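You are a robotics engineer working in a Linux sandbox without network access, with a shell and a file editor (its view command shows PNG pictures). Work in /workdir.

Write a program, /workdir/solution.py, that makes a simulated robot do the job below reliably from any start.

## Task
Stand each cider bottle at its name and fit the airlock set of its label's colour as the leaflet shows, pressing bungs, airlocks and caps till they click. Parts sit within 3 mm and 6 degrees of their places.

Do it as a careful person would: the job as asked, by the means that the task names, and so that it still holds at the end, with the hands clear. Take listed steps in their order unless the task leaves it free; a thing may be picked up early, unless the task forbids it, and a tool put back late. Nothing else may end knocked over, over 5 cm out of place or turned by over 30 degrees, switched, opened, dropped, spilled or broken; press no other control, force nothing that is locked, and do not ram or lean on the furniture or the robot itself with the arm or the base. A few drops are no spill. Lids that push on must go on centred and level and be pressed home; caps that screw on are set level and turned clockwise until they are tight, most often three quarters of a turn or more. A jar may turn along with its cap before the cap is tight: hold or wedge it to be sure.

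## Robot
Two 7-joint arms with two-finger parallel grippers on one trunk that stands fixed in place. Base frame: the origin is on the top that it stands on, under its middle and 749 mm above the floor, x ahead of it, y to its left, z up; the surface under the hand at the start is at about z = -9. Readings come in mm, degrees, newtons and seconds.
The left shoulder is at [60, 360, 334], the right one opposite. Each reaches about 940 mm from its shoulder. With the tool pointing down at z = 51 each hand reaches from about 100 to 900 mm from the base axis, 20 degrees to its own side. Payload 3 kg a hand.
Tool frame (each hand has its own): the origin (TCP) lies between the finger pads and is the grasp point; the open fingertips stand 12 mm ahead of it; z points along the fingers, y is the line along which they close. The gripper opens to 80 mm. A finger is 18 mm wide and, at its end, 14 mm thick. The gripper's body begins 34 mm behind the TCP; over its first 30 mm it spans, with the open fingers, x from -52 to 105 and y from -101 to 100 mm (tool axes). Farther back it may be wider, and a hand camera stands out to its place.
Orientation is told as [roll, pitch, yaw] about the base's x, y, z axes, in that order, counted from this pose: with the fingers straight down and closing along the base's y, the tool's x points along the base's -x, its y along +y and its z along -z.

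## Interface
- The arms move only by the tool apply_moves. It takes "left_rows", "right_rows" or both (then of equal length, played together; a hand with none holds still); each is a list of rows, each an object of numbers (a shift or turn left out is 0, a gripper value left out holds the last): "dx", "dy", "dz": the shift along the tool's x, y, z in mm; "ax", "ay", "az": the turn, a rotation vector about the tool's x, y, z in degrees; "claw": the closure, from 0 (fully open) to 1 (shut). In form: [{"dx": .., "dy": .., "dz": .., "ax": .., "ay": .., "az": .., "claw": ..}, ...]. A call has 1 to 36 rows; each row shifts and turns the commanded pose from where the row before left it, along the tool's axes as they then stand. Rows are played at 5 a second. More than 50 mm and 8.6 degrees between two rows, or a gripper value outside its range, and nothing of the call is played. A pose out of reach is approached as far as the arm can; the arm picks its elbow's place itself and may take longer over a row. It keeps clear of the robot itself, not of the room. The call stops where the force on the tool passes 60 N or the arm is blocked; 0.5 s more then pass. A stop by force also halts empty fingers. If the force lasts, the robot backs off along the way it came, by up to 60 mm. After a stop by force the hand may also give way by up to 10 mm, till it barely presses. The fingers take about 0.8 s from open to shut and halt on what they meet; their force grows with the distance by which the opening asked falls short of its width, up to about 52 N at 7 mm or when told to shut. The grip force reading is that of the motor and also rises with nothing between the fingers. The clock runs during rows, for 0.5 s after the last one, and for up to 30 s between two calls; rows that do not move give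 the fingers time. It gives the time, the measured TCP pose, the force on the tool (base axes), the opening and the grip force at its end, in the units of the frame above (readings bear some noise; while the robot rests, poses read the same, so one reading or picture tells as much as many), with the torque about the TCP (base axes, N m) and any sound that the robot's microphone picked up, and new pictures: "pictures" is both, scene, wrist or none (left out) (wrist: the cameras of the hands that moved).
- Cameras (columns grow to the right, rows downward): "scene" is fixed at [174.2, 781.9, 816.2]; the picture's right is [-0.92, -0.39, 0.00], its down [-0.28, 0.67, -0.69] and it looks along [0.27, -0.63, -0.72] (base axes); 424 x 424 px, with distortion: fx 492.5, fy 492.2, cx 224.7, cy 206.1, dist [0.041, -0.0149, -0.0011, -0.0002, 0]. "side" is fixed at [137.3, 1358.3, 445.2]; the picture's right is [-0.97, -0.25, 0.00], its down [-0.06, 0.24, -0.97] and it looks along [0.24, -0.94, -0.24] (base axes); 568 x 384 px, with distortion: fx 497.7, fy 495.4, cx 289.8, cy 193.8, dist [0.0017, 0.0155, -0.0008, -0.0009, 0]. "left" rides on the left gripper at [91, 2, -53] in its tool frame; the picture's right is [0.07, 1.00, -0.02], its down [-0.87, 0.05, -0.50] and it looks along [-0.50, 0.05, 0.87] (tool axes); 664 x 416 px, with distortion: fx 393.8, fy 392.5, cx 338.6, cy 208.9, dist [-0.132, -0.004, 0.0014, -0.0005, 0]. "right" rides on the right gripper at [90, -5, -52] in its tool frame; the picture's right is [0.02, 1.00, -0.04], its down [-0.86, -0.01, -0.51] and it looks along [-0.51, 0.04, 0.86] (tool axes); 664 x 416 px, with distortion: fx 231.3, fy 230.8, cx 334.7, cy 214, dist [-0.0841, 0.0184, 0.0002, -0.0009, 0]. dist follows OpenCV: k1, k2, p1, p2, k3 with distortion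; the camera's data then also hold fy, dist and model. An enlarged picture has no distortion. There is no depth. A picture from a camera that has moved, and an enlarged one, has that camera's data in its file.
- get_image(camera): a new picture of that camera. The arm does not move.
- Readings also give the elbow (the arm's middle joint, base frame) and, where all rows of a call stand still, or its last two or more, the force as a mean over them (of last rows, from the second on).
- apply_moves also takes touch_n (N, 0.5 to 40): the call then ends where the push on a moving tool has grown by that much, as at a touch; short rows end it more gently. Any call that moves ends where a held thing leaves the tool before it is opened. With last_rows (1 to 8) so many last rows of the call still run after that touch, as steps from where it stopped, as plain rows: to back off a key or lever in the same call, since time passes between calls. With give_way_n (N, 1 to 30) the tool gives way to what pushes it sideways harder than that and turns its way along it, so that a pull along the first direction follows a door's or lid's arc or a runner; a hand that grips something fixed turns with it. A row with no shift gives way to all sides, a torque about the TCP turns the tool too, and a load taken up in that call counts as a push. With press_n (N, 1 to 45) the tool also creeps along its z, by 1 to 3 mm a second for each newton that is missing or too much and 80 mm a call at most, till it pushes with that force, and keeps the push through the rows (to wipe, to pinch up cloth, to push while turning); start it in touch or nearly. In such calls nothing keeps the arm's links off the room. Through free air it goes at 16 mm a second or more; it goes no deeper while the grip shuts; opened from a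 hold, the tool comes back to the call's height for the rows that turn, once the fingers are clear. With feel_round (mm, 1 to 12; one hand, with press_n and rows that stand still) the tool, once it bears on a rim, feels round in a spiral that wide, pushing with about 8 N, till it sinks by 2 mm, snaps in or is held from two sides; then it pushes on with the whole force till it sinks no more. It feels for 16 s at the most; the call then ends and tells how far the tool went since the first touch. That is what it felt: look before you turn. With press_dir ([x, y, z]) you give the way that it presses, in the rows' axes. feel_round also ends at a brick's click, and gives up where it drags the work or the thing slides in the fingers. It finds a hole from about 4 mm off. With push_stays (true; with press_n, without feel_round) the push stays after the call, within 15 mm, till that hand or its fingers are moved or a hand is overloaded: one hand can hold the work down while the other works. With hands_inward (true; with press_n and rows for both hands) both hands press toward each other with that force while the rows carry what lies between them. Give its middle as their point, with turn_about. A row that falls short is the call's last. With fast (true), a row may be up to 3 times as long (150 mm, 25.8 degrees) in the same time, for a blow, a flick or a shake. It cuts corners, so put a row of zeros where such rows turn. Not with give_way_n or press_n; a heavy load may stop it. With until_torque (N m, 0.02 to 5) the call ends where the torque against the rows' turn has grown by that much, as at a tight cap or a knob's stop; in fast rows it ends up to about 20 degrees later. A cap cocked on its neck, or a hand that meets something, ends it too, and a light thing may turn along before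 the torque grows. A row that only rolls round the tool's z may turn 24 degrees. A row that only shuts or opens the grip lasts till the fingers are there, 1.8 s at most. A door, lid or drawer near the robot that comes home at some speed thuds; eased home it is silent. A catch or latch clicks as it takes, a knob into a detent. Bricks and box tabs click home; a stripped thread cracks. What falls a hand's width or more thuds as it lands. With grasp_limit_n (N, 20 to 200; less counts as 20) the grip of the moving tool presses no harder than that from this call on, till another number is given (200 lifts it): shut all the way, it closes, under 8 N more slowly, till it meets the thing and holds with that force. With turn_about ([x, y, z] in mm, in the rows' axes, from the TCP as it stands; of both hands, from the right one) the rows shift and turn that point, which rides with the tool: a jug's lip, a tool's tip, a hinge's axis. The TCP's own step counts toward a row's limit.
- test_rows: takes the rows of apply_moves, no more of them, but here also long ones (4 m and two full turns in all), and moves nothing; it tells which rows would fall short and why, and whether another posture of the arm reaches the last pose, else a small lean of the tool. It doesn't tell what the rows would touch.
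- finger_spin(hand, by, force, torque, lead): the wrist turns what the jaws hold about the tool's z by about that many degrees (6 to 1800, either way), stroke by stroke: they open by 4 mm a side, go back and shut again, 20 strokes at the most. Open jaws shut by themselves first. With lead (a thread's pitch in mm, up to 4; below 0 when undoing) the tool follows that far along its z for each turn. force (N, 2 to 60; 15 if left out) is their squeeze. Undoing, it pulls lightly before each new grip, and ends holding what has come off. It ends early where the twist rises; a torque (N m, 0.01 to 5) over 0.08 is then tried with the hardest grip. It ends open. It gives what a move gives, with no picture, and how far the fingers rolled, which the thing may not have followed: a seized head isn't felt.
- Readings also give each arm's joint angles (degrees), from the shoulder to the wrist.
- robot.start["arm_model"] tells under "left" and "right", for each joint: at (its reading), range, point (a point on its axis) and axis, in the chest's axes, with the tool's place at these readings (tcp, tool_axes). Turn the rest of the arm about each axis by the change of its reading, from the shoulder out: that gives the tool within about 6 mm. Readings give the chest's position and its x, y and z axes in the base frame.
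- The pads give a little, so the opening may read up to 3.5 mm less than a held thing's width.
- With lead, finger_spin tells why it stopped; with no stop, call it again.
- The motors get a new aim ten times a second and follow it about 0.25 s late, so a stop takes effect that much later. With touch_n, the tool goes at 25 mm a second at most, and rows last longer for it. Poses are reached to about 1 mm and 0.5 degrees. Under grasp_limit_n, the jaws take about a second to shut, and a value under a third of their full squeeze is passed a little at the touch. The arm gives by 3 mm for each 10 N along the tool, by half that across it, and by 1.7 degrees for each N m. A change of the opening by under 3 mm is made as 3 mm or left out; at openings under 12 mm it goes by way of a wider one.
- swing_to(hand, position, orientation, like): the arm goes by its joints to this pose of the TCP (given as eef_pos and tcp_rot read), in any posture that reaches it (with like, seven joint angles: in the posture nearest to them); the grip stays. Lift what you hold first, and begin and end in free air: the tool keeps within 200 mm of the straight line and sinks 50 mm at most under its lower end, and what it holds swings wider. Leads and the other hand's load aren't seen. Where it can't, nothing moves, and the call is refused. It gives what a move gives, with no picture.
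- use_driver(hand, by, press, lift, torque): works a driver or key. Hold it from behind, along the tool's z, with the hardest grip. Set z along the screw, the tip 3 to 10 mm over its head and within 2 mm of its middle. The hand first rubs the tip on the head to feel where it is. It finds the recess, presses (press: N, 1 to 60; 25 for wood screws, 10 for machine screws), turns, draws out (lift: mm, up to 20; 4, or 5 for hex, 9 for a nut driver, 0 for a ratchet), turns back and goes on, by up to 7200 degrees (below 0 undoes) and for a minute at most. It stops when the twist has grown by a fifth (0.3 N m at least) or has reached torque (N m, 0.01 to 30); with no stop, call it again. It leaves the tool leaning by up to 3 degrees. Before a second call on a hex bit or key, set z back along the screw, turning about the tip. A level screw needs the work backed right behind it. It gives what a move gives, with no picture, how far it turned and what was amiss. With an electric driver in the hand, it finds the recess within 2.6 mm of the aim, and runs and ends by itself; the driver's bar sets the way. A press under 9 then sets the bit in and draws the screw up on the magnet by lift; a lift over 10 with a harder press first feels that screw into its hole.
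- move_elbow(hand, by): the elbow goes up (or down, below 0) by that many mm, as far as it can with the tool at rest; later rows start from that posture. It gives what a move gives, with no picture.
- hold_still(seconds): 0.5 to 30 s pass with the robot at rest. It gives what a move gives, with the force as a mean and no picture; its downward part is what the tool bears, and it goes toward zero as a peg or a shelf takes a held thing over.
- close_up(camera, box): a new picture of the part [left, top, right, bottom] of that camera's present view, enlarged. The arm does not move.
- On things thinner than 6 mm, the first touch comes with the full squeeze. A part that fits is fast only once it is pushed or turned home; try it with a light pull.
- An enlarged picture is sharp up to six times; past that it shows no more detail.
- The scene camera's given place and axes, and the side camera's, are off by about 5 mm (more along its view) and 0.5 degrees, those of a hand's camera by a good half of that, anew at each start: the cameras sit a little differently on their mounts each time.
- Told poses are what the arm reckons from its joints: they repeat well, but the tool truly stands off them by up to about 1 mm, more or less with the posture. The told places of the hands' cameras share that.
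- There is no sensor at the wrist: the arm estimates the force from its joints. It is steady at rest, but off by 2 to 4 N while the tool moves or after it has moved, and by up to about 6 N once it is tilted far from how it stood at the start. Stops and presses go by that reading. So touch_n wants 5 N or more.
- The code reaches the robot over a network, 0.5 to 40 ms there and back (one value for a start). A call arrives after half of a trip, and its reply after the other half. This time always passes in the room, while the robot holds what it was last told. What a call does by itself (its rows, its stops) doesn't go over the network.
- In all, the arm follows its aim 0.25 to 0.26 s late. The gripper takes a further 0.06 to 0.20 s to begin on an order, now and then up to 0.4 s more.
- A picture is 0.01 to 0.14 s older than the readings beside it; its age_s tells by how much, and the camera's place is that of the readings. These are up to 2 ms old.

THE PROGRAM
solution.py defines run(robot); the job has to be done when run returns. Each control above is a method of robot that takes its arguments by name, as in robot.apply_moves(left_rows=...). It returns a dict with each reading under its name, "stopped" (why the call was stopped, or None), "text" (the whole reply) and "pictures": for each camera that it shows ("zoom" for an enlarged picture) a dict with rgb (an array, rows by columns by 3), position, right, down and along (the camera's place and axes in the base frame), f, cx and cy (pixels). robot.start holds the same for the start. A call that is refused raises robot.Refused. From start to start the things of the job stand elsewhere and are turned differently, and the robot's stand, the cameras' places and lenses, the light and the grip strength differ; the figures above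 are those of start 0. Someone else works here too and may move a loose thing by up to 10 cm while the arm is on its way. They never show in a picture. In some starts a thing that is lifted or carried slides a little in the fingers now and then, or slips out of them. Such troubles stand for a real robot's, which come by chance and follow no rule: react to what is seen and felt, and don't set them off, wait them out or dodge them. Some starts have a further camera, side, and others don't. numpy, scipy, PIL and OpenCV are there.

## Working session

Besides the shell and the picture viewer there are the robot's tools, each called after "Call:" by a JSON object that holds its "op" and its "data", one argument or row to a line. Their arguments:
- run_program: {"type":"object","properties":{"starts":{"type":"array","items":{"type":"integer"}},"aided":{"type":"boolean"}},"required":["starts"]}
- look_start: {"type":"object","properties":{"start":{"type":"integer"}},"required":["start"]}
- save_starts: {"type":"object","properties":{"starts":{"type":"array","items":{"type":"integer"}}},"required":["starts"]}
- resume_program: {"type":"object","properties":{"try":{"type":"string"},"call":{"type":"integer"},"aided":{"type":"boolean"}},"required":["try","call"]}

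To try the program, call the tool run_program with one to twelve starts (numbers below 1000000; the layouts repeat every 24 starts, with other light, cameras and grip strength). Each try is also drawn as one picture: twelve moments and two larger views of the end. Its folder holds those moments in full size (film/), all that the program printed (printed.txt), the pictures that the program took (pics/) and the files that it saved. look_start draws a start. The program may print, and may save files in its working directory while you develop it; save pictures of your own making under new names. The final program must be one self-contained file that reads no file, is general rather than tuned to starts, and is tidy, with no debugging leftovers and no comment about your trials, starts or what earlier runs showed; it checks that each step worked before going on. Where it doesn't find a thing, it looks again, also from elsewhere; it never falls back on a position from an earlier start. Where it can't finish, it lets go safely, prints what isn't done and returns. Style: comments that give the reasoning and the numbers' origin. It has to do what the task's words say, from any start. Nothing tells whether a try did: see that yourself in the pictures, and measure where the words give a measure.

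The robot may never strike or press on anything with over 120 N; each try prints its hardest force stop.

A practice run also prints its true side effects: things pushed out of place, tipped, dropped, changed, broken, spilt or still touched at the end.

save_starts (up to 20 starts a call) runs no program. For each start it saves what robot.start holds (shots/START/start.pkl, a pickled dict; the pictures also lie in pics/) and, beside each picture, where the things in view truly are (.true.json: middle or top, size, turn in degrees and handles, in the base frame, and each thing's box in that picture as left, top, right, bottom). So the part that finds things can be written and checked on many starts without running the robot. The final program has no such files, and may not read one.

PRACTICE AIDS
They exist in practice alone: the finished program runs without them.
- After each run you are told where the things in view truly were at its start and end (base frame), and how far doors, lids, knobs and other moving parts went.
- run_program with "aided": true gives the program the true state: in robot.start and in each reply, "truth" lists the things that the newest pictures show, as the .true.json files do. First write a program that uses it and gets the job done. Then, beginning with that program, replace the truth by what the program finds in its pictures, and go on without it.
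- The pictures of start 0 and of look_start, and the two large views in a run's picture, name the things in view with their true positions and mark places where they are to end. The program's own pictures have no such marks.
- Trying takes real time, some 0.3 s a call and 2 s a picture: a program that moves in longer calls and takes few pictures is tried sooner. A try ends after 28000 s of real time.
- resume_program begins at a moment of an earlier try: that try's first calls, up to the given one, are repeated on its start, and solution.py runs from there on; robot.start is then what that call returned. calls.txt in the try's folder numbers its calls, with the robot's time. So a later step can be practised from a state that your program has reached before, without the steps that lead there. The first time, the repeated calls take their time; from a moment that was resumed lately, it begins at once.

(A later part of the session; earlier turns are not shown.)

```bash
cd /workdir && ls && ls runs | tail -20 && W=1500 python3 tools/sm.py runs/032_*
```

```text
data
dev
pics
runs
shots
solution.py
src
start0
tools
view
030_start17
030_start18
030_start19
030_start20
030_start21
030_start22
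031_start17
031_start18
031_start2
031_start20
031_start22
031_start5
031_start7
031_start9
032_start16
032_start19
032_start2
032_start22
032_start5
032_start7
== start16 s0.975 cal0.99/16 rack1.0 min0.54 DONE3 ref1 cpu86: !tip green bottle 0 2.7 | !sabotage. | #15 examine green bottle 3 0.8 [376.3 110.9 22.9] [-1. -0.2 -0. ] | g-bottle r9.5/-90* | !yellow airlock is not where it was. | #61 examine yellow airlock 3 0.86 [479.5 57.1 8.3] [-0.1 1. -0. ] | r-airlock l8.0/90* | !arm did not get where it was sent. | !tip green cap 105 11.1 | !sabotage. | #122 examine green cap 3 0.74 [400.1 125.7 -2.7] [-0. -0. -1.] | g-cap l9.3/-27*
== start19 s0.984 cal0.99/16 rack0.97 min0.19 DONE3 ref2 cpu94: #6 examine yellow airlock 3 0.64 [478.7 -16.5 43. ] [-0. 0. 1.] | !tip green bottle 0 3.6 | !sabotage. | #17 examine green bottle 3 0.84 [406.5 29.6 24.2] [-0.9 -0.4 0. ] | g-bottle r3.7/-90* | #20 load g-bottle 51.7 0.83 err[-3 -3 -8] pr[2 0 0] t0 | #21 load g-bottle 0.4 0.71 err[-7 -4 -9] pr[-7 -6 -4] t52 | !green bottle is not where it was. | #25 examine green bottle 3 0.85 [510. -300.8 24.7] [-0.9 -0.5 -0. ] | g-bottle r2.2/-90* | !green bung is not where it was. | #47 examine green bung 3 0.71 [326.1 113.6 6.6] [0.7 -0.6 0.4] | y-bung l10.6/-49* | !tip green cap 105 12.4 | !hand did not get down to green cap. | !red cap is not where it was. | #126 examine red cap 3 0.79 [341.8 -314.7 -1. ] [-0. -0. 1.] | g-cap l14.1/27 | !hand did not get down to green cap. x2 | g-cap l20.1/27 | g-cap r19.3/-49*
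== start2 s0.973 cal0.99/14 rack0.99 min0.59 DONE3 ref0 cpu91: #8 meas y-bottle 0 0.81 err[1 2 0] pr[0 1 0] t0 | !tip green bottle 0 3.4 | !sabotage. | #17 examine green bottle 3 0.89 [391.6 78. 30.7] [-1. -0. -0.] | r-bottle r1.4/0* | g-bottle l13.4/-90* | #30 load g-bottle 43.0 0.73 err[-4 -2 -9] pr[0 1 2] t-0 | #31 load g-bottle 9.3 0.65 err[-4 4 -6] pr[-7 7 -2] t42 | #32 load g-bottle 15.9 0.73 err[-6 10 -6] pr[-3 6 -6] t33 | #33 load g-bottle 16.3 0.75 err[-5 2 -8] pr[-9 3 -9] t49 | #35 meas g-bottle 0 0.39 err[44 -5 43] pr[47 -4 43] t90 | !green bottle is not where it was. | #37 examine green bottle 3 0.8 [433.3 84.6 30.5] [-1. 0.3 -0. ] | g-bottle l6.1/-90* | #63 meas g-bung 0 1.0 err[1 2 -1] pr[0 1 -1] t0 | #66 meas r-bung 0 0.98 err[2 0 0] pr[1 0 0] t0 | g-airlock r8.0/75* | #109 load w-bell 6.5 0.82 err[1 0 0] pr[1 1 0] t-0 | !tip green cap 105 11.3 | !sabotage. | #130 examine green cap 3 0.64 [386.9 -53.4 4.5] [0. 0. -1.] | g-cap l7.8/-20* | !hand did not get down to red cap.
== start22 s0.951 cal0.99/16 rack1.0 min0.71 DONE2 ref0 cpu115: !tip green bottle 0 1.7 | !sabotage. | #15 examine green bottle 3 0.75 [434.4 171.8 21.1] [-0.9 0.3 -0. ] | g-bottle l8.8/-90* | !yellow bung is not where it was. | #37 examine yellow bung 3 0.8 [73.9 -142. 3.7] [-1. -0.3 0. ] | y-bung l8.8/-75* | !green bung is not where it was. | #52 examine green bung 3 0.87 [356.2 223. 2.3] [-0.5 0.8 0.4] | !no hand can get at green bung and bring it to its place. x13 | r-bung l12.3/-43* | y-airlock r8.2/90* x2 | !yellow airlock is not where it was. | #67 examine yellow airlock 3 0.87 [398.2 105.7 6.6] [-1. 0.3 -0. ] | !tip red cap 105 11.5 | !sabotage. | #112 examine red cap 3 0.81 [480.1 93. -1.6] [-0. 0. -1.] | r-cap l7.5/-20* | APPLE: NOT DONE: BUNG, AIRLOCK, BELL, CAP.
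== start5 s0.974 cal0.99/16 rack0.99 min0.21 DONE3 ref0 cpu143: #6 examine yellow airlock 3 0.72 [543.8 -89.3 39.9] [0. -0. 1.] | !tip green bottle 0 2.7 | !sabotage. | #17 examine green bottle 3 0.86 [443.7 -104. 22.2] [0.5 -0.9 0. ] | g-bottle l12.2/-90* | 354 apply r 420.1 [400.7 -0.9 183.1] w 0.0 stopped in row 5 (right hand): held thing left t | !green bottle is not in fingers. | #25 examine green bottle 3 0.8 [427.7 -86.4 22.7] [0.3 -0.9 -0. ] | y-airlock r6.8/49* | #31 load r-bottle 6.5 0.79 err[-1 -1 0] pr[7 4 -1] t7 | w-bell l1.5/0* | g-bottle r2.9/-90* | !green bung is not where it was. | #62 examine green bung 3 0.73 [190.6 -295.4 4.1] [-0. -0. -1.] | g-bung l16.4/-27* | #67 examine green bung 3 0.75 [348.9 -42.8 3.9] [0.9 0.1 0.3] | g-airlock r10.7/-90* | !tip green cap 105 11.3 | !sabotage. | #143 examine green cap 3 0.68 [387.2 -53. -2.6] [0. -0. -1.] | g-cap l12.1/-20* | !green cap is not where it was. | #158 examine green cap 3 0.78 [570.2 -101.6 26.5] [0. -0. -1.] | g-cap l15.9/-20* | g-cap r9.0/90* | #167 load g-cap 22.7 0.44 err[3 -4 1] pr[0 0 5] t1 | #170 FELT [1.2 -0.4 6.6] | !green cap did not find its seat. | #171 load g-cap 0.2 0.86 err[2 -3 0] pr[1 0 5] t-0 | #174 FELT [1. -1.8 1.3] | #176 meas g-cap 0 1.0 err[-2 3 -1] pr[0 0 -2] t0
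== start7 s0.925 cal0.99/16 rack1.0 min0.71 DONE3 ref0 cpu80: !tip green bottle 0 2.6 | !sabotage. | #15 examine green bottle 3 0.73 [544.2 -25.8 22.8] [-0.9 0.4 0. ] | g-bottle l5.7/-90* | !caddy is not seen where it was. | !red airlock is not where it was. | #69 examine red airlock 3 0.83 [499.7 -139.9 9.6] [0.3 1. -0. ] | y-airlock r9.6/-90* | !tip green cap 105 inf | !hand has no room there.
```

```bash
cd /workdir && wc -l src/* && cat src/80_job.py
```

```text
    14 src/00_head.py
   119 src/10_geometry.py
   157 src/20_arm.py
    97 src/30_picture.py
   208 src/35_things.py
   123 src/40_fit.py
   129 src/45_room.py
   191 src/50_find.py
   283 src/60_hand.py
   148 src/65_survey.py
   193 src/70_plan.py
   430 src/80_job.py
  2092 total

# ---------------------------------------------------------------------------------------------
# The job
# ---------------------------------------------------------------------------------------------

STEPS = ("bottle", "bung", "airlock", "bell", "cap")  # in the leaflet's order
GRIP_FORCES = {"bottle": 200, "bung": 25, "airlock": 30, "bell": 20, "cap": 20}  # rubber and thin plastic give
PUSH_OPENINGS = {"bung": 0, "airlock": 16, "cap": 0}  # what clicks; the tips have to straddle the open cup
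LEAST_AGREEMENT = 0.45  # opaque parts give 0.8 to 1, clear ones 0.55 or more, wrong things under 0.4
PATIENCE = 14  # attempts at one part before it is given up


class Job:
    def __init__(self, robot):
        self.room = Room()
        self.hands = left, right = Hand("left", robot, self.room), Hand("right", robot, self.room)
        left.other, right.other = right, left
        self.setbacks = (Trouble, robot.Refused)
        self.wells = {}
        self.stacks = {colour: [] for colour in COLOURS}
        self.station = None  # the last one that a hand was sent to
        self.misses = 0  # of the seat, with the present grip

    @property
    def fitted(self):
        return [part for stack in self.stacks.values() for part in stack]

    # ----- knowing where things are

    def look_round(self):
        """Map the table, calibrate both cameras on the caddy, find the parts and read the names."""
        room = self.room
        room.parts, room.caddy, room.rack = [], None, None
        for hand in self.hands:
            hand.rise(420 - hand.place[2])  # above what has not been seen yet
            hand.open(0)
            hand.camera_error = np.zeros(6)
        points, views = survey(self.hands)
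        room.map_table(points)
        room.caddy, _ = find_block(room, [picture for _, picture in views], CADDY_SIZE, 0.97)
        room.map_clutter(points)
        near = [(number, picture) for number in (1, 0) for picture in calibration_views(self.hands[number], room.caddy)]
        far = [view for view in views if nearest_views([view[1]], room.caddy.top)]
        room.caddy, errors, agreement = calibrate(room.caddy, near + far)
        note("calibrated", (room.caddy, errors, near), room.caddy, errors, round(agreement, 2), len(near))
        if agreement < 0.85:  # it is 0.98 or more unless the caddy has moved between the views
            raise Trouble("the views of the caddy do not agree")
        room.table = room.caddy.at(-CADDY_SIZE * UP)[2]
        for hand, error in zip(self.hands, errors):
            hand.camera_error = error
        views, near = ([picture.corrected(errors[number]) for number, picture in some] for some in (views, near))
        rack, agreement = find_block(room, views, RACK_SIZE, room.caddy.scale)
        room.rack = rack if agreement > 0.55 else None
        note("rack", None, room.rack, round(agreement, 2))
        found = {}
        for kinds in (("bottle",), PUSH_OPENINGS, ("bell",)):  # large ones first, so that none is taken for a small one
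            wanted = [Part(kind, "white" if kind == "bell" else colour, room.caddy.top, UP, room.caddy.scale)
                      for kind in kinds for colour in COLOURS]
            room.parts += wanted
            found |= find_parts(room, views, wanted)
        note("found", room.parts, [round(float(found.get(part, 0)), 2) for part in room.parts])
        room.map_clutter(points)
        for part in room.parts:
            if found.get(part, 0) < 0.45:  # most come out at 0.6 or more: look at the others from nearer
                with suppress(*self.setbacks):
                    self.search(part)
        self.wells = read_names(self.hands, near)

    def search(self, part):
        """Look for a part: from three sides round where it was last seen, then all over the table."""
        room, part.state = self.room, "missing"
        last = np.append(part.middle[:2], room.table)
        elsewhere = level_grid([(130, -520), (650, 520)], 260, room.table).reshape(-1, 3)
        elsewhere = sorted(elsewhere, key=lambda spot: np.linalg.norm(spot - last))
        pictures, examined = [], []
        for number, spot in enumerate(3 * [last] + elsewhere):
            ways = offsets((330, 420), (22, 36), 180 + 120 * number + np.arange(-60, 61, 30))
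            with suppress(Trouble):
                pictures.append(look_from(self.hands, spot, ways).look(spot + np.outer((-160, 160), X + Y)))
            matches = likely_poses(room, pictures[-3:], part, spot[:2] + [[-200], [200]], RESTING_TILTS[part.kind])
            # Opaque parts come out at 0.7 to 1, clear ones at 0.3 or more. Doubtful finds wait for more views.
            for score, pose in ranked(matches)[:3]:
                fresh = all(np.linalg.norm(pose.core - core) > 15 for core in examined)
                if score > (0.5 if number < 2 else 0.22) and fresh and room.is_vacant(pose):
                    note("search", (pictures[-1], pose), str(part), number, round(score, 2), pose.middle, pose.axis)
                    examined.append(pose.core)
                    if self.examine(part, pose):
                        return
        raise Trouble(f"the {part} is nowhere to be seen")

    def examine(self, part, guess):
        """Look closely from three sides at what may be the part; if it is, note how it rests."""
        pictures = []
        for azimuth in (180, 60, -60):
            ways = offsets((200, 280, 360), (25, 35, 45), azimuth + np.arange(-40, 41, 20))
            with suppress(Trouble):
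                hand = look_from(self.hands, guess.core, ways, dislike=ways[:, 2] / 60)
                pictures.append(hand.look(guess.core + np.vstack([np.eye(3), -np.eye(3)]) * (0.7 * guess.length + 25)))
        agreement, pose = any_pose(guess, pictures)
        note("examine", (pictures, guess, pose), str(part), len(pictures), round(agreement, 2), pose.middle, pose.axis)
        if agreement > LEAST_AGREEMENT and self.room.is_vacant(pose):
            for shoved in self.room.in_place_of(pose):
                shoved.state = "missing"
            part.foot, part.axis, part.state = pose.foot, pose.axis, "loose"
        return part.state == "loose"

    def sight(self, hand, part):
        """Measure a resting part from close by; gives whether it is there."""
        picture = hand.look(part.surroundings(12)).without(hand.loads)
        starts = [part] + [replace(part, foot=part.foot + shift) for shift in 7 * circle(UP, 60)]
        pose, agreement = best_fit(starts, [picture], np.diag([3, 3, 0.4]), 5 * UP[None])
        note("measure", (picture, part, pose), str(part), pose.middle - part.middle, 0, round(agreement, 2))
        if agreement > LEAST_AGREEMENT:
            part.foot, part.axis = pose.foot, pose.axis
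        return agreement > LEAST_AGREEMENT

    def sight_below(self, hand, part):
        """Sight while hovering. With the camera right over the fingers they are in the way, so the hand draws back."""
        place, back = hand.place, hand.place - 45 * hand.axes[:, 2]
        if hand.axes[2, 0] < 0.55 or hand.travel_gaps(hand.arm.follow(hand.posture[None], back, hand.axes))[0] < 10:
            return self.sight(hand, part)
        hand.move(back)
        hand.rest()
        there = self.sight(hand, part)
        hand.move(place)
        return there

    def inspect(self, part, colour):
        """Look at a fitted part from other sides; if it is not there, it has to be found and fitted anew."""
        for azimuth in (90, -90):
            ways = offsets((170, 240), (20, 35), self.room.caddy.yaw + azimuth + np.arange(-60, 61, 30))
            if self.sight(look_from(self.hands, part.top, ways, self.stacks[colour]), part):
                return
        for lost in self.stacks[colour][STEPS.index(part.kind):]:
            lost.state, lost.home = "missing", False
            self.stacks[colour].remove(lost)
        raise Trouble(f"the {part} is not at its seat")

    def sight_caddy(self, hand):
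        """Follow the caddy if it has been nudged; gives whether it is there."""
        picture = hand.look().without(hand.loads + self.fitted)
        caddy, agreement = fit_block(self.room.caddy, [picture], (5, 3, 2))
        note("caddy", (picture, caddy), caddy.top - self.room.caddy.top, round(agreement, 2))
        if agreement > 0.75 and np.linalg.norm(caddy.top - self.room.caddy.top) > 1.5:  # one view's error
            self.move_caddy(caddy)
        return agreement > 0.75

    def search_caddy(self):
        """Look from both sides for where the caddy stands now, up to 10 cm from where it was."""
        old, pictures = self.room.caddy, []
        for azimuth in (90, -90):
            ways = offsets((420, 480), (10, 25), old.yaw + azimuth + np.arange(-60, 61, 30))
            pictures.append(look_from(self.hands, old.top, ways, self.room.things).look().without(self.fitted))
        caddy, agreement = fit_block(old, pictures, (10, 6, 4, 3))
        if agreement < 0.85:
            shifts = level_grid([(-100, -100), (100, 100)], 20).reshape(-1, 3)
            caddy, agreement = max((fit_block(replace(old, top=old.top + shift), pictures, (18, 12, 8, 5, 3))
                                    for shift in shifts), key=lambda fit: fit[1])
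        note("search caddy", (pictures[0], caddy), caddy.top - old.top, round(agreement, 2))
        if agreement > 0.6 and np.linalg.norm(caddy.top - old.top) > 1.5:
            self.move_caddy(caddy)

    def move_caddy(self, caddy):
        for part in self.fitted:
            part.foot = self.room.caddy.take_along(caddy, part.foot)
        self.room.caddy = caddy

    def sight_load(self, hand):
        """Measure how the part lies in the fingers; it may have slid down or swung about the jaws' line."""
        load, jaws = hand.load, hand.axes[:, 1]
        soft = load.kind != "bottle" and abs(load.axis[1]) < 0.7
        squash = Y * soft * max(1 - (hand.opening + 0.7) / grip_width(load), 0)  # the pads give by 0.7 mm
        expected = replace(load, squash=squash).carried(hand.place, hand.axes)
        depth = min((load.top - PAD_MIDDLE) @ load.axis + np.abs(load.axis) @ PAD_HALF, GRIP_DEPTHS[load.kind])
        plumb = angle_about(jaws, expected.axis, UP)
        for swings in ([], np.arange(min(plumb, 0) - 24, max(plumb, 0) + 25, 8)):
            starts = [expected.turned(turn(jaws, swing), hand.place).carried(-slide * UP, np.eye(3))
                      for swing in (0.0, *swings) for slide in np.arange(0, max(depth - 2, 1), 6)]
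            picture = hand.look(np.vstack([start.surroundings(12) for start in starts]))
            pose, agreement = best_fit(starts, [picture], np.diag([1.5, 0.6, 2]) @ hand.axes.T, 3 * jaws[None])
            if agreement > 0.75:
                break
        note("load", (picture, expected, pose, hand.place, hand.axes, hand.opening), str(pose), (pose.middle - expected.middle) @ hand.axes, round(angle_between(pose.axis, expected.axis), 1), round(agreement, 2))
        if agreement > LEAST_AGREEMENT:
            hand.load = pose.seen_from(hand.place, hand.axes)

    def support(self, colour):
        """The part that takes the next one; None while that is the caddy."""
        return next((part for part in self.stacks[colour][::-1] if part.kind != "bell"), None)

    def seat(self, part, colour):
        """The part as it is to end up."""
        below = self.support(colour)
        mouth = below.top if below else self.room.caddy.at(self.wells[colour] * WELL_PITCH * X)
        return replace(part, foot=mouth - SUNK[part.kind] * part.scale * UP, axis=UP)

    def release_pose(self, part, colour):
        """Where the hand lets the part go: at its seat, but the fingers cannot follow a bell into the cup."""
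        seat = self.seat(part, colour)
        if part.kind == "bell":
            seat.foot = seat.foot + UP * ((SUNK["bell"] + GRIP_DEPTHS["bell"]) * part.scale - part.length + 2)
        return seat

    # ----- handling

    def hover(self, station):
        if station.cost == np.inf:
            raise Trouble("the hand has no room there")
        self.station, hand = station, station.hand
        hand.other.park()
        if not hand.load:
            hand.open(station.opening)
        hand.swing(station.posture)
        hand.rest()
        return hand

    def take(self, station):
        hand, part = self.hover(station), station.part
        if not self.sight_below(hand, part):
            part.state = "missing"
            raise Trouble(f"the {part} is not where it was")
        place, axes = pose_for(part, station.held, station.axes)
        place[2] += lift_needed(place, axes, station.opening, self.room)
        hand.move(place + HOVER * UP, axes)
        touched = hand.move(place, axes, step=8, touch_n=12)
        if np.linalg.norm(hand.place - place) > 3:
            part.state = "missing" if touched else "loose"
            raise Trouble(f"the hand did not get down to the {part}")
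        hand.play([{"claw": 1}], grasp_limit_n=GRIP_FORCES[part.kind])
        load = part.seen_from(hand.place, hand.axes)
        hand.load = replace(load, foot=np.where(Y, station.held.foot, load.foot),  # centred by the jaws
                            axis=unit(np.where(Y, station.held.axis, load.axis)))
        part.state, self.misses = "held", 0
        hand.rise(HOVER)
        if part.kind == "bottle" and part.lying:  # its weight may swing it down: lift it clear, and see
            hand.rise(part.length - HOVER + 20)
            hand.rest()
            self.sight_load(hand)

    def carry(self, pose, skip):
        """Hover with the load over this pose. If it has slid, the hand needs another station."""
        hand = self.station.hand
        for _ in range(3):
            self.hover(find_station(hand, pose, hand.load, skip))
            self.sight_load(hand)
            if np.linalg.norm(hand.load.foot - self.station.held.foot) < 6:
                break
        return hand

    def let_go(self, hand, pose):
        part, opening = self.room.held, grip_width(hand.load) + 11
        part.foot, part.axis, part.state, hand.load = pose.foot, pose.axis, pose.state, None
        hand.open(opening)
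        hand.rise(HOVER)

    def set_down(self, pose):
        hand = self.carry(pose, [])
        place, axes = pose_for(pose, hand.load, self.station.axes)
        hand.move(place + 15 * UP, axes, step=10)
        hand.move(place - 3 * UP, axes, step=2, touch_n=6)
        self.let_go(hand, pose)

    def put_aside(self):
        """Set down what is held at a free spot: as it would rest, or failing that as it hangs."""
        hand, part = self.station.hand, self.room.held
        hanging = replace(hand.loads[0], state="missing")
        lowest = min(hanging.spheres()[0], key=lambda point: point[2]) - 2 * UP
        poses = [(pose, 0) for pose in waiting_poses(self.room, part)]
        poses += [(hanging.carried(spot - lowest, np.eye(3)), AWKWARD) for spot in free_spots(self.room, part)]
        if not poses:
            raise Trouble(f"there is no free spot for the {part}")
        self.set_down(min(poses, key=lambda pair: find_station(hand, pair[0], hand.load, []).cost + pair[1])[0])

    def put_below(self):
        """The last resort: lower what is held until it touches something, and leave it there."""
        hand = self.station.hand
        hand.move(np.append(hand.place[:2], self.room.table), step=5, touch_n=6)
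        self.let_go(hand, replace(hand.loads[0], state="loose"))

    def fetch(self, part, colour):
        """Take the part with a grip that suits its seat, or else move it or a neighbour so that one will."""
        station, stopover = plan_fetch(self.hands, part, self.release_pose(part, colour), self.stacks[colour])
        note("plan", None, str(station.part), station.hand.name, round(station.cost, 1), round(np.degrees(np.arcsin(-station.held.axis[0]))), stopover and stopover.middle)
        self.take(station)
        if stopover:
            self.set_down(stopover)

    def insert(self, part, colour):
        self.misses += 1
        hand, support = self.carry(self.release_pose(part, colour), self.stacks[colour]), self.support(colour)
        if not (self.sight_below(hand, support) if support else self.sight_caddy(hand)):
            raise Trouble(f"the {support or 'caddy'} is not seen where it was")
        place, axes = pose_for(self.release_pose(part, colour), hand.load, self.station.axes)
        hand.heard = ""
        hand.move(place + (min(SUNK[part.kind], 24) + 6) * UP, axes, step=8, touch_n=12)
        touched = hand.move(place - {"bottle": 5, "bell": 0}.get(part.kind, 12) * UP, axes, step=3, touch_n=8)
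        note("touch", None, hand.place - place)
        # In its seat a part is stopped up to 3 mm short of home; on the rim, by nearly the seat's whole depth.
        on_rim = place[2] + np.clip(SUNK[part.kind] / 2, 5, 10)
        if hand.place[2] > on_rim:
            hand.play([{}] * 5, press_n=10, feel_round=4, press_dir=(-UP @ hand.axes).tolist())
            note("FELT", None, hand.place - place)
        part.home = "snap" in hand.heard and part.kind in PUSH_OPENINGS
        if not part.home and (hand.place[2] > on_rim or not (touched or part.kind == "bell")):
            raise Trouble(f"the {part} did not find its seat")
        seat = self.seat(part, colour)
        self.stacks[colour].append(part)
        self.let_go(hand, replace(seat, state="fitted"))
        if part.kind not in PUSH_OPENINGS:
            hand.rest()
            part.home = self.sight(hand, part)
        note("done", None, str(part), "home" if part.home else "-")

    def press_home(self, part, colour):
        """Press on the part's top with the fingertips until it clicks."""
        stations = [(find_station(hand, part, held, self.stacks[colour], PUSH_OPENINGS[part.kind]), cost)
                    for held, cost in pushes(part) for hand in self.hands]
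        station, _ = min(stations, key=lambda pair: pair[0].cost + pair[1] + (pair[0].hand is not self.station.hand))
        hand = self.hover(station)
        if not self.sight_below(hand, part):
            self.inspect(part, colour)
            self.hover(station)
        place, axes = pose_for(part, station.held, station.axes)
        hand.heard = ""
        hand.move(place + 14 * UP, axes, step=10, touch_n=12)
        hand.move(place - 5 * UP, axes, step=3, touch_n=8)
        note("top touch", None, hand.place - place)
        part.home = hand.press()
        hand.rise(HOVER)
        if not part.home:
            raise Trouble(f"the {part} did not click")

    # ----- the course of the work

    def due(self):
        """The parts of the earliest step that is still open, each with the colour of its bottle."""
        tasks = []
        # The middle one first: the outer ones can still be reached from the caddy's ends.
        for colour in sorted(COLOURS, key=lambda colour: abs(self.wells[colour])):
            stack = self.stacks[colour]
            parts = [part for part in stack if not part.home] or [
                part for part in self.room.parts
                if STEPS.index(part.kind) == len(stack) and part.colour in (colour, "white") and part.state != "fitted"]
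            tasks += [(part, colour) for part in parts if part.attempts < PATIENCE]
        step = min((part.kind for part, _ in tasks), key=STEPS.index, default=None)
        return [(part, colour) for part, colour in tasks if part.kind == step]

    def choose(self, tasks):
        """What has been begun, else the first that is easy: taking that one away may make room for the others."""
        for part, colour in tasks:
            if part.state != "loose":
                return part, colour
        for part, colour in tasks:
            takes = ways_to_take(self.hands, part, final_grips, [])
            if best_take(takes, self.release_pose(part, colour), self.stacks[colour]).cost < 0.8 * AWKWARD:
                return part, colour
        return min(tasks, key=lambda task: task[0].attempts)

    def advance(self, part, colour):
        """Bring the part home, from whatever state it and the hands are in."""
        if self.room.held and (self.room.held is not part or self.misses >= 2):
            self.put_aside()
            self.search_caddy()
            if self.support(colour):
                self.inspect(self.support(colour), colour)
        for lost in self.room.parts:  # a part whose place is not known could be knocked over
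            if lost.state == "missing" and (lost is part or not lost.attempts):
                lost.attempts += 2  # a search in vain is long, and counts for more
                self.search(lost)
                lost.attempts -= 2
        if part.state == "loose":
            self.fetch(part, colour)
        if part.state == "held":
            self.insert(part, colour)
        if part.state == "fitted" and not part.home:
            if part.kind in PUSH_OPENINGS:
                self.press_home(part, colour)
            else:
                self.inspect(part, colour)
                part.home = True

    def back_off(self):
        """After a setback: note a lost load, get the hand into free air, and shun the station that failed."""
        if self.station:
            hand = self.station.hand
            hand.letdowns.append((self.station.place, self.station.axes))
            with suppress(*self.setbacks):
                hand.rest()
            if np.linalg.norm(hand.place - self.station.place) < HOVER:
                with suppress(*self.setbacks):
                    hand.rise(self.station.place[2] + HOVER - hand.place[2])

    def work(self):
        for _ in range(3):
            try:
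                self.look_round()
                break
            except self.setbacks as setback:
                print(f"Looking round: {setback}.")
        while self.wells and (tasks := self.due()):
            part, colour = self.choose(tasks)
            try:
                self.advance(part, colour)
            except self.setbacks as setback:
                print(f"Setback with the {part}: {setback}.")
                self.back_off()
            part.attempts += 1

    def stand_clear(self):
        """Let go of what is held, take both hands away and tell what is left undone."""
        for way in 3 * [self.put_aside] + [self.put_below]:
            if self.room.held:
                self.back_off()
            if self.room.held:
                with suppress(*self.setbacks):
                    way()
        for hand in 2 * self.hands:
            with suppress(*self.setbacks):
                hand.park()
        for colour, stack in self.stacks.items():
            undone = STEPS[sum(part.home for part in stack):]
            print(f"{CIDERS[colour].title()}: " + (f"not done: {', '.join(undone)}." if undone else "done."))


def run(robot):
    job = Job(robot)
    try:
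        job.work()
    finally:
        job.stand_clear()
```

```bash
cd /workdir && cat src/00_head.py src/10_geometry.py src/20_arm.py src/30_picture.py
```

```text
"""Stand three cider bottles in their caddy and fit their airlock sets.

Units are mm, degrees and newtons; places are in the base frame unless a name says otherwise.
"""
from contextlib import suppress
from dataclasses import dataclass, replace
from itertools import product

import cv2
import numpy as np
from scipy import ndimage
from scipy.spatial.distance import cdist
from scipy.spatial.transform import Rotation


# ---------------------------------------------------------------------------------------------
# Geometry
# ---------------------------------------------------------------------------------------------

X, Y, UP = np.eye(3)
FINGERS_DOWN = np.diag([-1.0, 1.0, -1.0])  # the tool's axes at roll = pitch = yaw = 0


class Trouble(Exception):
    """A step did not work out; the caller may look again and repeat it."""


def unit(v):
    return v / np.maximum(np.linalg.norm(v, axis=-1, keepdims=True), 1e-12)


def turn(axis, degrees):
    """Rotation matrices about one unit axis, for a number or an array of angles."""
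    a = np.radians(degrees)[..., None, None]
    cross = np.cross(np.eye(3), axis)
    return np.eye(3) + np.sin(a) * cross + (1 - np.cos(a)) * (cross @ cross)


def from_rotvec(degrees):
    return Rotation.from_rotvec(degrees, degrees=True).as_matrix()


def to_rotvec(matrix):
    return Rotation.from_matrix(matrix).as_rotvec(degrees=True)


def apply(matrices, vectors):
    return (matrices @ np.asarray(vectors, float)[..., None])[..., 0]


def inverse(matrices):
    return np.swapaxes(matrices, -1, -2)


def angle_between(a, b):
    return np.degrees(np.arccos(np.clip(np.sum(unit(a) * unit(b), -1), -1, 1)))


def angle_about(axis, a, b):
    """The turn about the axis that takes a into the half plane of b."""
    return np.degrees(np.arctan2(np.cross(a, b) @ axis, np.sum(a * b, -1) - (a @ axis) * (b @ axis)))


def shortest_turn(a, b):
    """The rotations that take the directions a into b."""
    return from_rotvec(unit(np.cross(a, b)) * angle_between(a, b)[..., None])


def frame_along(axis):
    """Axes (as columns) whose z is the given one and whose y is level."""
    y = np.cross(UP, axis)
    y = unit(y) if np.linalg.norm(y) > 1e-6 else Y
    return np.column_stack([np.cross(y, axis), y, axis])


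def circle(axis, step):
    """Directions all round the axis, step degrees apart."""
    return turn(axis, np.arange(0, 360, step)) @ frame_along(axis)[:, 0]


def level_grid(corners, step, z=0.0):
    xs, ys = (np.arange(low, high + step / 2, step) for low, high in np.transpose(corners))
    return np.stack(np.meshgrid(xs, ys, z, indexing="ij"), -1)[:, :, 0]


@dataclass
class Cylinder:
    foot: np.ndarray
    axis: np.ndarray
    radius: float
    length: float

    def bound(self):
        return self.foot + self.axis * self.length / 2, np.hypot(self.radius, self.length / 2)

    def distance(self, points):
        d = points - self.foot
        h = d @ self.axis
        across = np.sqrt(np.maximum(np.sum(d * d, -1) - h * h, 0)) - self.radius
        along = np.abs(h - self.length / 2) - self.length / 2
        return np.hypot(np.maximum(across, 0), np.maximum(along, 0)) + np.minimum(np.maximum(across, along), 0)


@dataclass
class Box:
    middle: np.ndarray
    axes: np.ndarray
    half: np.ndarray

    def bound(self):
        return self.middle, np.linalg.norm(self.half)

    def distance(self, points):
        d = np.abs((points - self.middle) @ self.axes) - self.half
        return np.linalg.norm(np.maximum(d, 0), axis=-1) + np.minimum(d.max(-1), 0)


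FAR = 40.0  # gaps wider than this are all equally good, which saves computing them


def gaps(solids, centres, radii):
    """For each sphere (centres: ... x n x 3), its distance from the nearest solid, up to FAR."""
    flat = centres.reshape(-1, 3)
    sizes = np.broadcast_to(radii, centres.shape[:-1]).ravel()
    out = np.full(len(flat), FAR)
    if solids:
        middles, reaches = map(np.array, zip(*(solid.bound() for solid in solids)))
        close = cdist(middles, flat) < reaches[:, None] + sizes + FAR
        for solid, near in zip(solids, close):
            if near.any():
                out[near] = np.minimum(out[near], solid.distance(flat[near]) - sizes[near])
    return out.reshape(centres.shape[:-1])


# ---------------------------------------------------------------------------------------------
# The robot's body: kinematics, and spheres that cover it
# ---------------------------------------------------------------------------------------------

FINGERTIP, FINGER_THICKNESS, FULL_OPENING = 12.0, 14.0, 80.0  # from the robot's data

# Rows of x, y, z, radius in the tool's frame. The robot's data give only a box round the gripper,
# too coarse for work between bottles, so its outline was measured in pictures from the side.
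HAND_BODY = np.array(
    [(x, y, -45, 11.5) for x in (-9, 9) for y in np.linspace(-91, 91, 13)]  # the slim lower edge
    + [(0, y, -72, 32) for y in np.linspace(-76, 76, 7)]
    + [(-41, y, z, 15) for y in (-12, 12) for z in (-54, -75)]  # the block opposite the camera
    + [(95, 0, -64, 24), (62, 0, -82, 16)]  # the camera and its stalk
    + [(0, 0, -135, 48), (0, 68, -115, 34), (68, 0, -115, 34)],  # the flange and its lug
    float)


def hand_spheres(opening):
    """Centres and radii of the spheres that cover the hand at this opening; fingers come first."""
    finger = [(x, opening / 2 + y, z, r) for y, z, r, xs in (
        (3.5, 8.5, 3.5, (-5.5, 5.5)), (10.5, 8.5, 3.5, (-5.5, 5.5)), (7.5, 0, 7.5, (-2.5, 2.5)),
        (13, -13, 8, (-2.5, 2.5)), (17, -26, 10, (-2, 2))) for x in xs]
    rows = np.vstack([finger, np.array(finger) * (1, -1, 1, 1), HAND_BODY])
    return rows[:, :3], rows[:, 3]


FINGER_SPHERES = 20


def stand_solids():
    """The parts of the robot that never move: the mast, and both arms' plates and feet.

    The feet are given the 20 to 30 mm more that the robot's own guard keeps the hands from them.
    """
    solids = [Cylinder(np.array([0.0, 0, -20]), UP, 58, 100),
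              Box(np.array([-15.0, 0, 95]), np.eye(3), np.array([98.0, 30, 22])),
              Cylinder(np.array([0.0, 0, 100]), unit(np.array([-0.23, 0, 1])), 26, 900)]
    for y in (-360.0, 360.0):
        solids += [Box(np.array([30, y, -10]), np.eye(3), np.array([130.0, 98, 11])),
                   Cylinder(np.array([60, y, 0]), UP, 92, 290),
                   Cylinder(np.array([-10, y, 0]), UP, 100, 150)]
    return solids


def two_turns(a, b, start, end, branch):
    """Angles with turn(a, first) turn(b, second) start = end, for axes at right angles."""
    on_a, on_b = end @ a, start @ b
    rest = np.sum(start * start, -1) - on_a ** 2 - on_b ** 2
    side = branch * np.sqrt(np.where(rest >= 0, rest, np.nan))
    middle = on_a[:, None] * a + on_b[:, None] * b + side[:, None] * np.cross(a, b)
    return angle_about(a, middle, end), angle_about(b, start, middle)


class Arm:
    """One arm's kinematics, from robot.start["arm_model"]. Postures are rows of seven angles."""

    LIMIT_MARGIN = 7.0  # left to the arm's own choice of elbow during rows

    def __init__(self, model, chest):
        self.at = np.array(model["at"])
        self.low, self.high = np.array(model["range"]).T
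        self.points = np.array(model["point"]) + chest
        self.axes = unit(np.array(model["axis"]))
        self.tcp = np.array(model["tcp"]) + chest
        self.tool = Rotation.from_matrix(np.array(model["tool_axes"]).T).as_matrix()
        p, a = self.points, self.axes
        shoulder, elbow, wrist = p[1], p[3], p[5]
        forearm = a[4] * ((elbow - wrist) @ a[4])
        bulge = a[5] * np.sign(a[0, 2])  # the forearm curves out to one side; the arms are mirror images
        back = -self.tool[:, 2]
        # (joint that carries it, centre, radius); the links are 110 to 125 mm thick in pictures.
        spheres = [(0, shoulder + k * a[1], 64) for k in (-68, 0, 68)]
        spheres += [(1, shoulder + k * (p[2] - shoulder), 66) for k in (0.3, 0.55, 0.8)]
        spheres += [(2, elbow + k * a[3], 60) for k in (-55, 0, 55)]
        spheres += [(4, wrist + k * forearm, 62) for k in (0.8, 0.6)]
        spheres += [(4, wrist + k * forearm + side * bulge, r)
                    for k, side, r in ((0.45, 50, 50), (0.3, 82, 38), (0.16, 85, 40), (0, 78, 52))]
        spheres += [(5, wrist, 56)] + [(5, self.tcp + k * back, 50) for k in (180, 215, 245)]
        self.carriers, self.centres, self.radii = map(np.array, zip(*spheres))

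    def links(self, postures):
        """Rotation and shift of each link from where it is in the model."""
        rotation, shift = np.eye(3), np.zeros(3)
        rotations, shifts = [], []
        for i in range(7):
            joint = turn(self.axes[i], postures[:, i] - self.at[i])
            shift = shift + apply(rotation, self.points[i] - joint @ self.points[i])
            rotation = rotation @ joint
            rotations.append(rotation)
            shifts.append(shift)
        return np.stack(rotations, 1), np.stack(shifts, 1)

    def forward(self, postures):
        """The tool's places and axes, and the centres of the links' spheres."""
        rotations, shifts = self.links(postures)
        spheres = apply(rotations[:, self.carriers], self.centres) + shifts[:, self.carriers]
        return rotations[:, 6] @ self.tcp + shifts[:, 6], rotations[:, 6] @ self.tool, spheres

    def solve(self, places, axes, step=4.0):
        """All postures that reach the poses, with the last joint on a grid: (pose numbers, postures).

        With the last joint fixed, the wrist's place is known; its distance from the shoulder gives
        the elbow's angle, and the two joint groups at wrist and shoulder follow in closed form.
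        """
        p, a = self.points, self.axes
        shoulder, wrist = p[1], p[5]
        grid = np.arange(self.low[6] + 12, self.high[6] - 11, step) - self.at[6]
        pose, t7 = np.repeat(np.arange(len(places)), len(grid)), np.tile(grid, len(places))
        r7 = (axes @ self.tool.T)[pose]
        r6 = r7 @ turn(a[6], -t7)
        to_shoulder = shoulder - (places[pose] + r7 @ (p[6] - self.tcp) + r6 @ (wrist - p[6]))
        u, v = wrist - p[3], shoulder - p[3]
        cosine = (u @ u + v @ v - np.sum(to_shoulder ** 2, -1)) / (2 * np.sqrt((u @ u) * (v @ v)))
        folded = angle_about(a[3], u, v)
        t4 = folded - np.sign(folded) * np.degrees(np.arccos(np.clip(cosine, -1, 1)))
        # Past a cosine of -0.94 the arm is nearly stretched and rows would spin the elbow.
        keep = (cosine > -0.94) & (t4 + self.at[3] < self.high[3] - self.LIMIT_MARGIN)
        pose, t7, t4, r6, to_shoulder = pose[keep], t7[keep], t4[keep], r6[keep], to_shoulder[keep]
        r4 = turn(a[3], t4)
        found = []
        for wrist_branch in (1, -1):
            t5, t6 = two_turns(a[4], a[5], apply(inverse(r6), to_shoulder), inverse(r4) @ v - u, wrist_branch)
            r3 = r6 @ inverse(r4 @ turn(a[4], t5) @ turn(a[5], t6))
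            for branch in (1, -1):
                t1, t2 = two_turns(a[0], a[1], np.tile(a[2], (len(r3), 1)), r3 @ a[2], branch)
                t3 = angle_about(a[2], a[1], inverse(turn(a[0], t1) @ turn(a[1], t2)) @ r3 @ a[1])
                found.append(np.column_stack([t1, t2, t3, t4, t5, t6, t7]))
        middle = (self.low + self.high) / 2
        postures = (np.vstack(found) + self.at - middle + 180) % 360 - 180 + middle
        keep = self.allowed(postures, self.LIMIT_MARGIN)
        keep &= (np.abs(postures[:, [0, 2, 4]]) < (150, 110, 125)).all(1)  # one family: elbow above
        return np.tile(pose, 4)[keep], postures[keep]

    def allowed(self, postures, margin):
        # Beyond 135 degrees in the sixth joint the hand folds against the forearm.
        return ((postures > self.low + margin) & (postures < self.high - margin)).all(-1) & (postures[..., 5] < 135)

    def awkwardness(self, postures):
        """Near zero for an upright elbow with every joint well inside its range."""
        room = np.minimum(postures - self.low, self.high - postures)
        twist = (postures[:, 2] / 70) ** 2 + (postures[:, 4] / 80) ** 2 + (postures[:, 0] / 150) ** 2
        return 6 * np.exp(-room / 9).sum(1) + twist + 2 * np.exp((45 - postures[:, 3]) / 10)

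    def follow(self, postures, places, axes, rounds=3):
        """The postures nearest to the given ones that reach nearby poses, as rows would find them."""
        for _ in range(rounds):
            rotations, shifts = self.links(postures)
            tcp, tool = rotations[:, 6] @ self.tcp + shifts[:, 6], rotations[:, 6] @ self.tool
            joint_axes = apply(rotations, self.axes)
            levers = tcp[:, None] - apply(rotations, self.points) - shifts
            jacobian = inverse(np.concatenate([np.cross(joint_axes, levers) / 300, joint_axes], -1))
            error = np.hstack([(places - tcp) / 300, np.radians(to_rotvec(axes @ inverse(tool)))])
            weights = np.linalg.solve(jacobian @ inverse(jacobian) + 1e-4 * np.eye(6), error[..., None])
            postures = postures + np.degrees(inverse(jacobian) @ weights)[..., 0].clip(-25, 25)
        return postures


# ---------------------------------------------------------------------------------------------
# Pictures
# ---------------------------------------------------------------------------------------------

def without_cast(rgb):
    """The picture with its commonest nearly grey colour, as a rule the table's, made truly grey."""
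    pixels = rgb[::4, ::4].reshape(-1, 3)
    pixels = np.log(pixels[(pixels.min(1) > 40) & (pixels.max(1) < 250)].astype(float))
    chroma, cast = pixels - pixels.mean(1, keepdims=True), np.zeros(3)
    for window in (0.1, 0.08, 0.06, 0.04, 0.04):  # casts reach 0.15; the light wood lies 0.3 from grey
        weights = np.exp(-np.sum((chroma - cast) ** 2, 1) / (2 * window ** 2))
        cast = cast + weights @ (chroma - cast) / (weights.sum() + 20)
    return (rgb * np.exp(cast.max() - cast)).round().clip(0, 255).astype(np.uint8)


@dataclass
class Picture:
    rgb: np.ndarray
    position: np.ndarray
    axes: np.ndarray  # columns: right, down, along
    focal: np.ndarray
    centre: np.ndarray
    dist: np.ndarray
    hidden: np.ndarray = None  # pixels that show the robot itself

    @staticmethod
    def of(data):
        axes = Rotation.from_matrix(np.column_stack([data["right"], data["down"], data["along"]])).as_matrix()
        return Picture(without_cast(data["rgb"]), np.array(data["position"], float), axes,
                       np.array([data["f"], data.get("fy", data["f"])]), np.array([data["cx"], data["cy"]]),
                       np.array(data.get("dist", np.zeros(5)), float))

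    @property
    def size(self):
        return np.array(self.rgb.shape[1::-1])

    def corrected(self, error):
        """The same picture with the camera shifted and turned, in its own axes, by six numbers."""
        return replace(self, position=self.position + self.axes @ error[:3], axes=self.axes @ from_rotvec(error[3:]))

    def carried(self, place, axes):
        """The same camera, so far told in a frame that has this place and these axes."""
        return replace(self, position=place + axes @ self.position, axes=axes @ self.axes)

    def depth(self, points):
        return (points - self.position) @ self.axes[:, 2]

    def project(self, points):
        local = (points - self.position) @ self.axes
        x, y = np.moveaxis(local[..., :2] / np.maximum(local[..., 2:], 1e-3), -1, 0)
        k1, k2, p1, p2, k3 = self.dist
        # The lens's polynomial folds back outside the picture, so it is held at its corner's value.
        r2 = np.minimum(x * x + y * y, 1.3 * np.sum((self.size / 2 / self.focal) ** 2))
        gain = 1 + r2 * (k1 + r2 * (k2 + r2 * k3)) + np.clip(2 * p1 * y + 2 * p2 * x, -0.02, 0.02)
        return np.stack([x * gain + p2 * r2, y * gain + p1 * r2], -1) * self.focal + self.centre

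    def rays(self, pixels):
        flat = ((np.asarray(pixels, float) - self.centre) / self.focal).reshape(-1, 1, 2)
        ideal = cv2.undistortPointsIter(flat, np.eye(3), self.dist, None, None, (cv2.TERM_CRITERIA_COUNT, 20, 0))
        rays = np.column_stack([ideal[:, 0], np.ones(len(flat))]) @ self.axes.T
        return unit(rays).reshape(np.shape(pixels)[:-1] + (3,))

    def at_height(self, pixels, z):
        rays = self.rays(pixels)
        return self.position + rays * (z - self.position[2]) / np.minimum(rays[..., 2:], -1e-3)

    def shows(self, pixels, border=2):
        inside = ((pixels >= border) & (pixels <= self.size - 1 - border)).all(-1)
        if self.hidden is not None:
            columns, rows = np.moveaxis(np.clip(pixels, 0, self.size - 1).round().astype(int), -1, 0)
            inside &= ~self.hidden[rows, columns]
        return inside

    def cover(self, centres, radii):
        """The pixels that show any of these spheres (worked out on every fourth, for speed)."""
        columns, rows = np.meshgrid(np.arange(1.5, self.size[0], 4), np.arange(1.5, self.size[1], 4))
        to = centres - self.position
        ahead = self.rays(np.stack([columns, rows], -1)) @ to.T
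        hit = (ahead > 0) & (np.sum(to * to, -1) - ahead ** 2 < radii ** 2) & (np.sum(to * to, -1) > (radii + 8) ** 2)
        return cv2.resize(hit.any(-1).astype(np.float32), tuple(map(int, self.size))) > 0.2

    def without(self, parts):
        """The same picture with these parts masked, so that their edges are not taken for another thing's."""
        hidden = self.hidden.astype(np.uint8)
        for part in parts:
            points, normals = part.outline(self.position)
            pixels = self.project(points + 1.5 * normals).clip(-5000, 5000)
            if self.depth(part.middle) > 0:
                cv2.fillConvexPoly(hidden, cv2.convexHull(pixels.astype(np.int32)), 1)
        return replace(self, hidden=hidden > 0)


def sample(image, pixels):
    """Values of an image at a two-dimensional array of pixel places."""
    return cv2.remap(image, pixels.astype(np.float32), None, cv2.INTER_LINEAR, borderMode=cv2.BORDER_REPLICATE)
```

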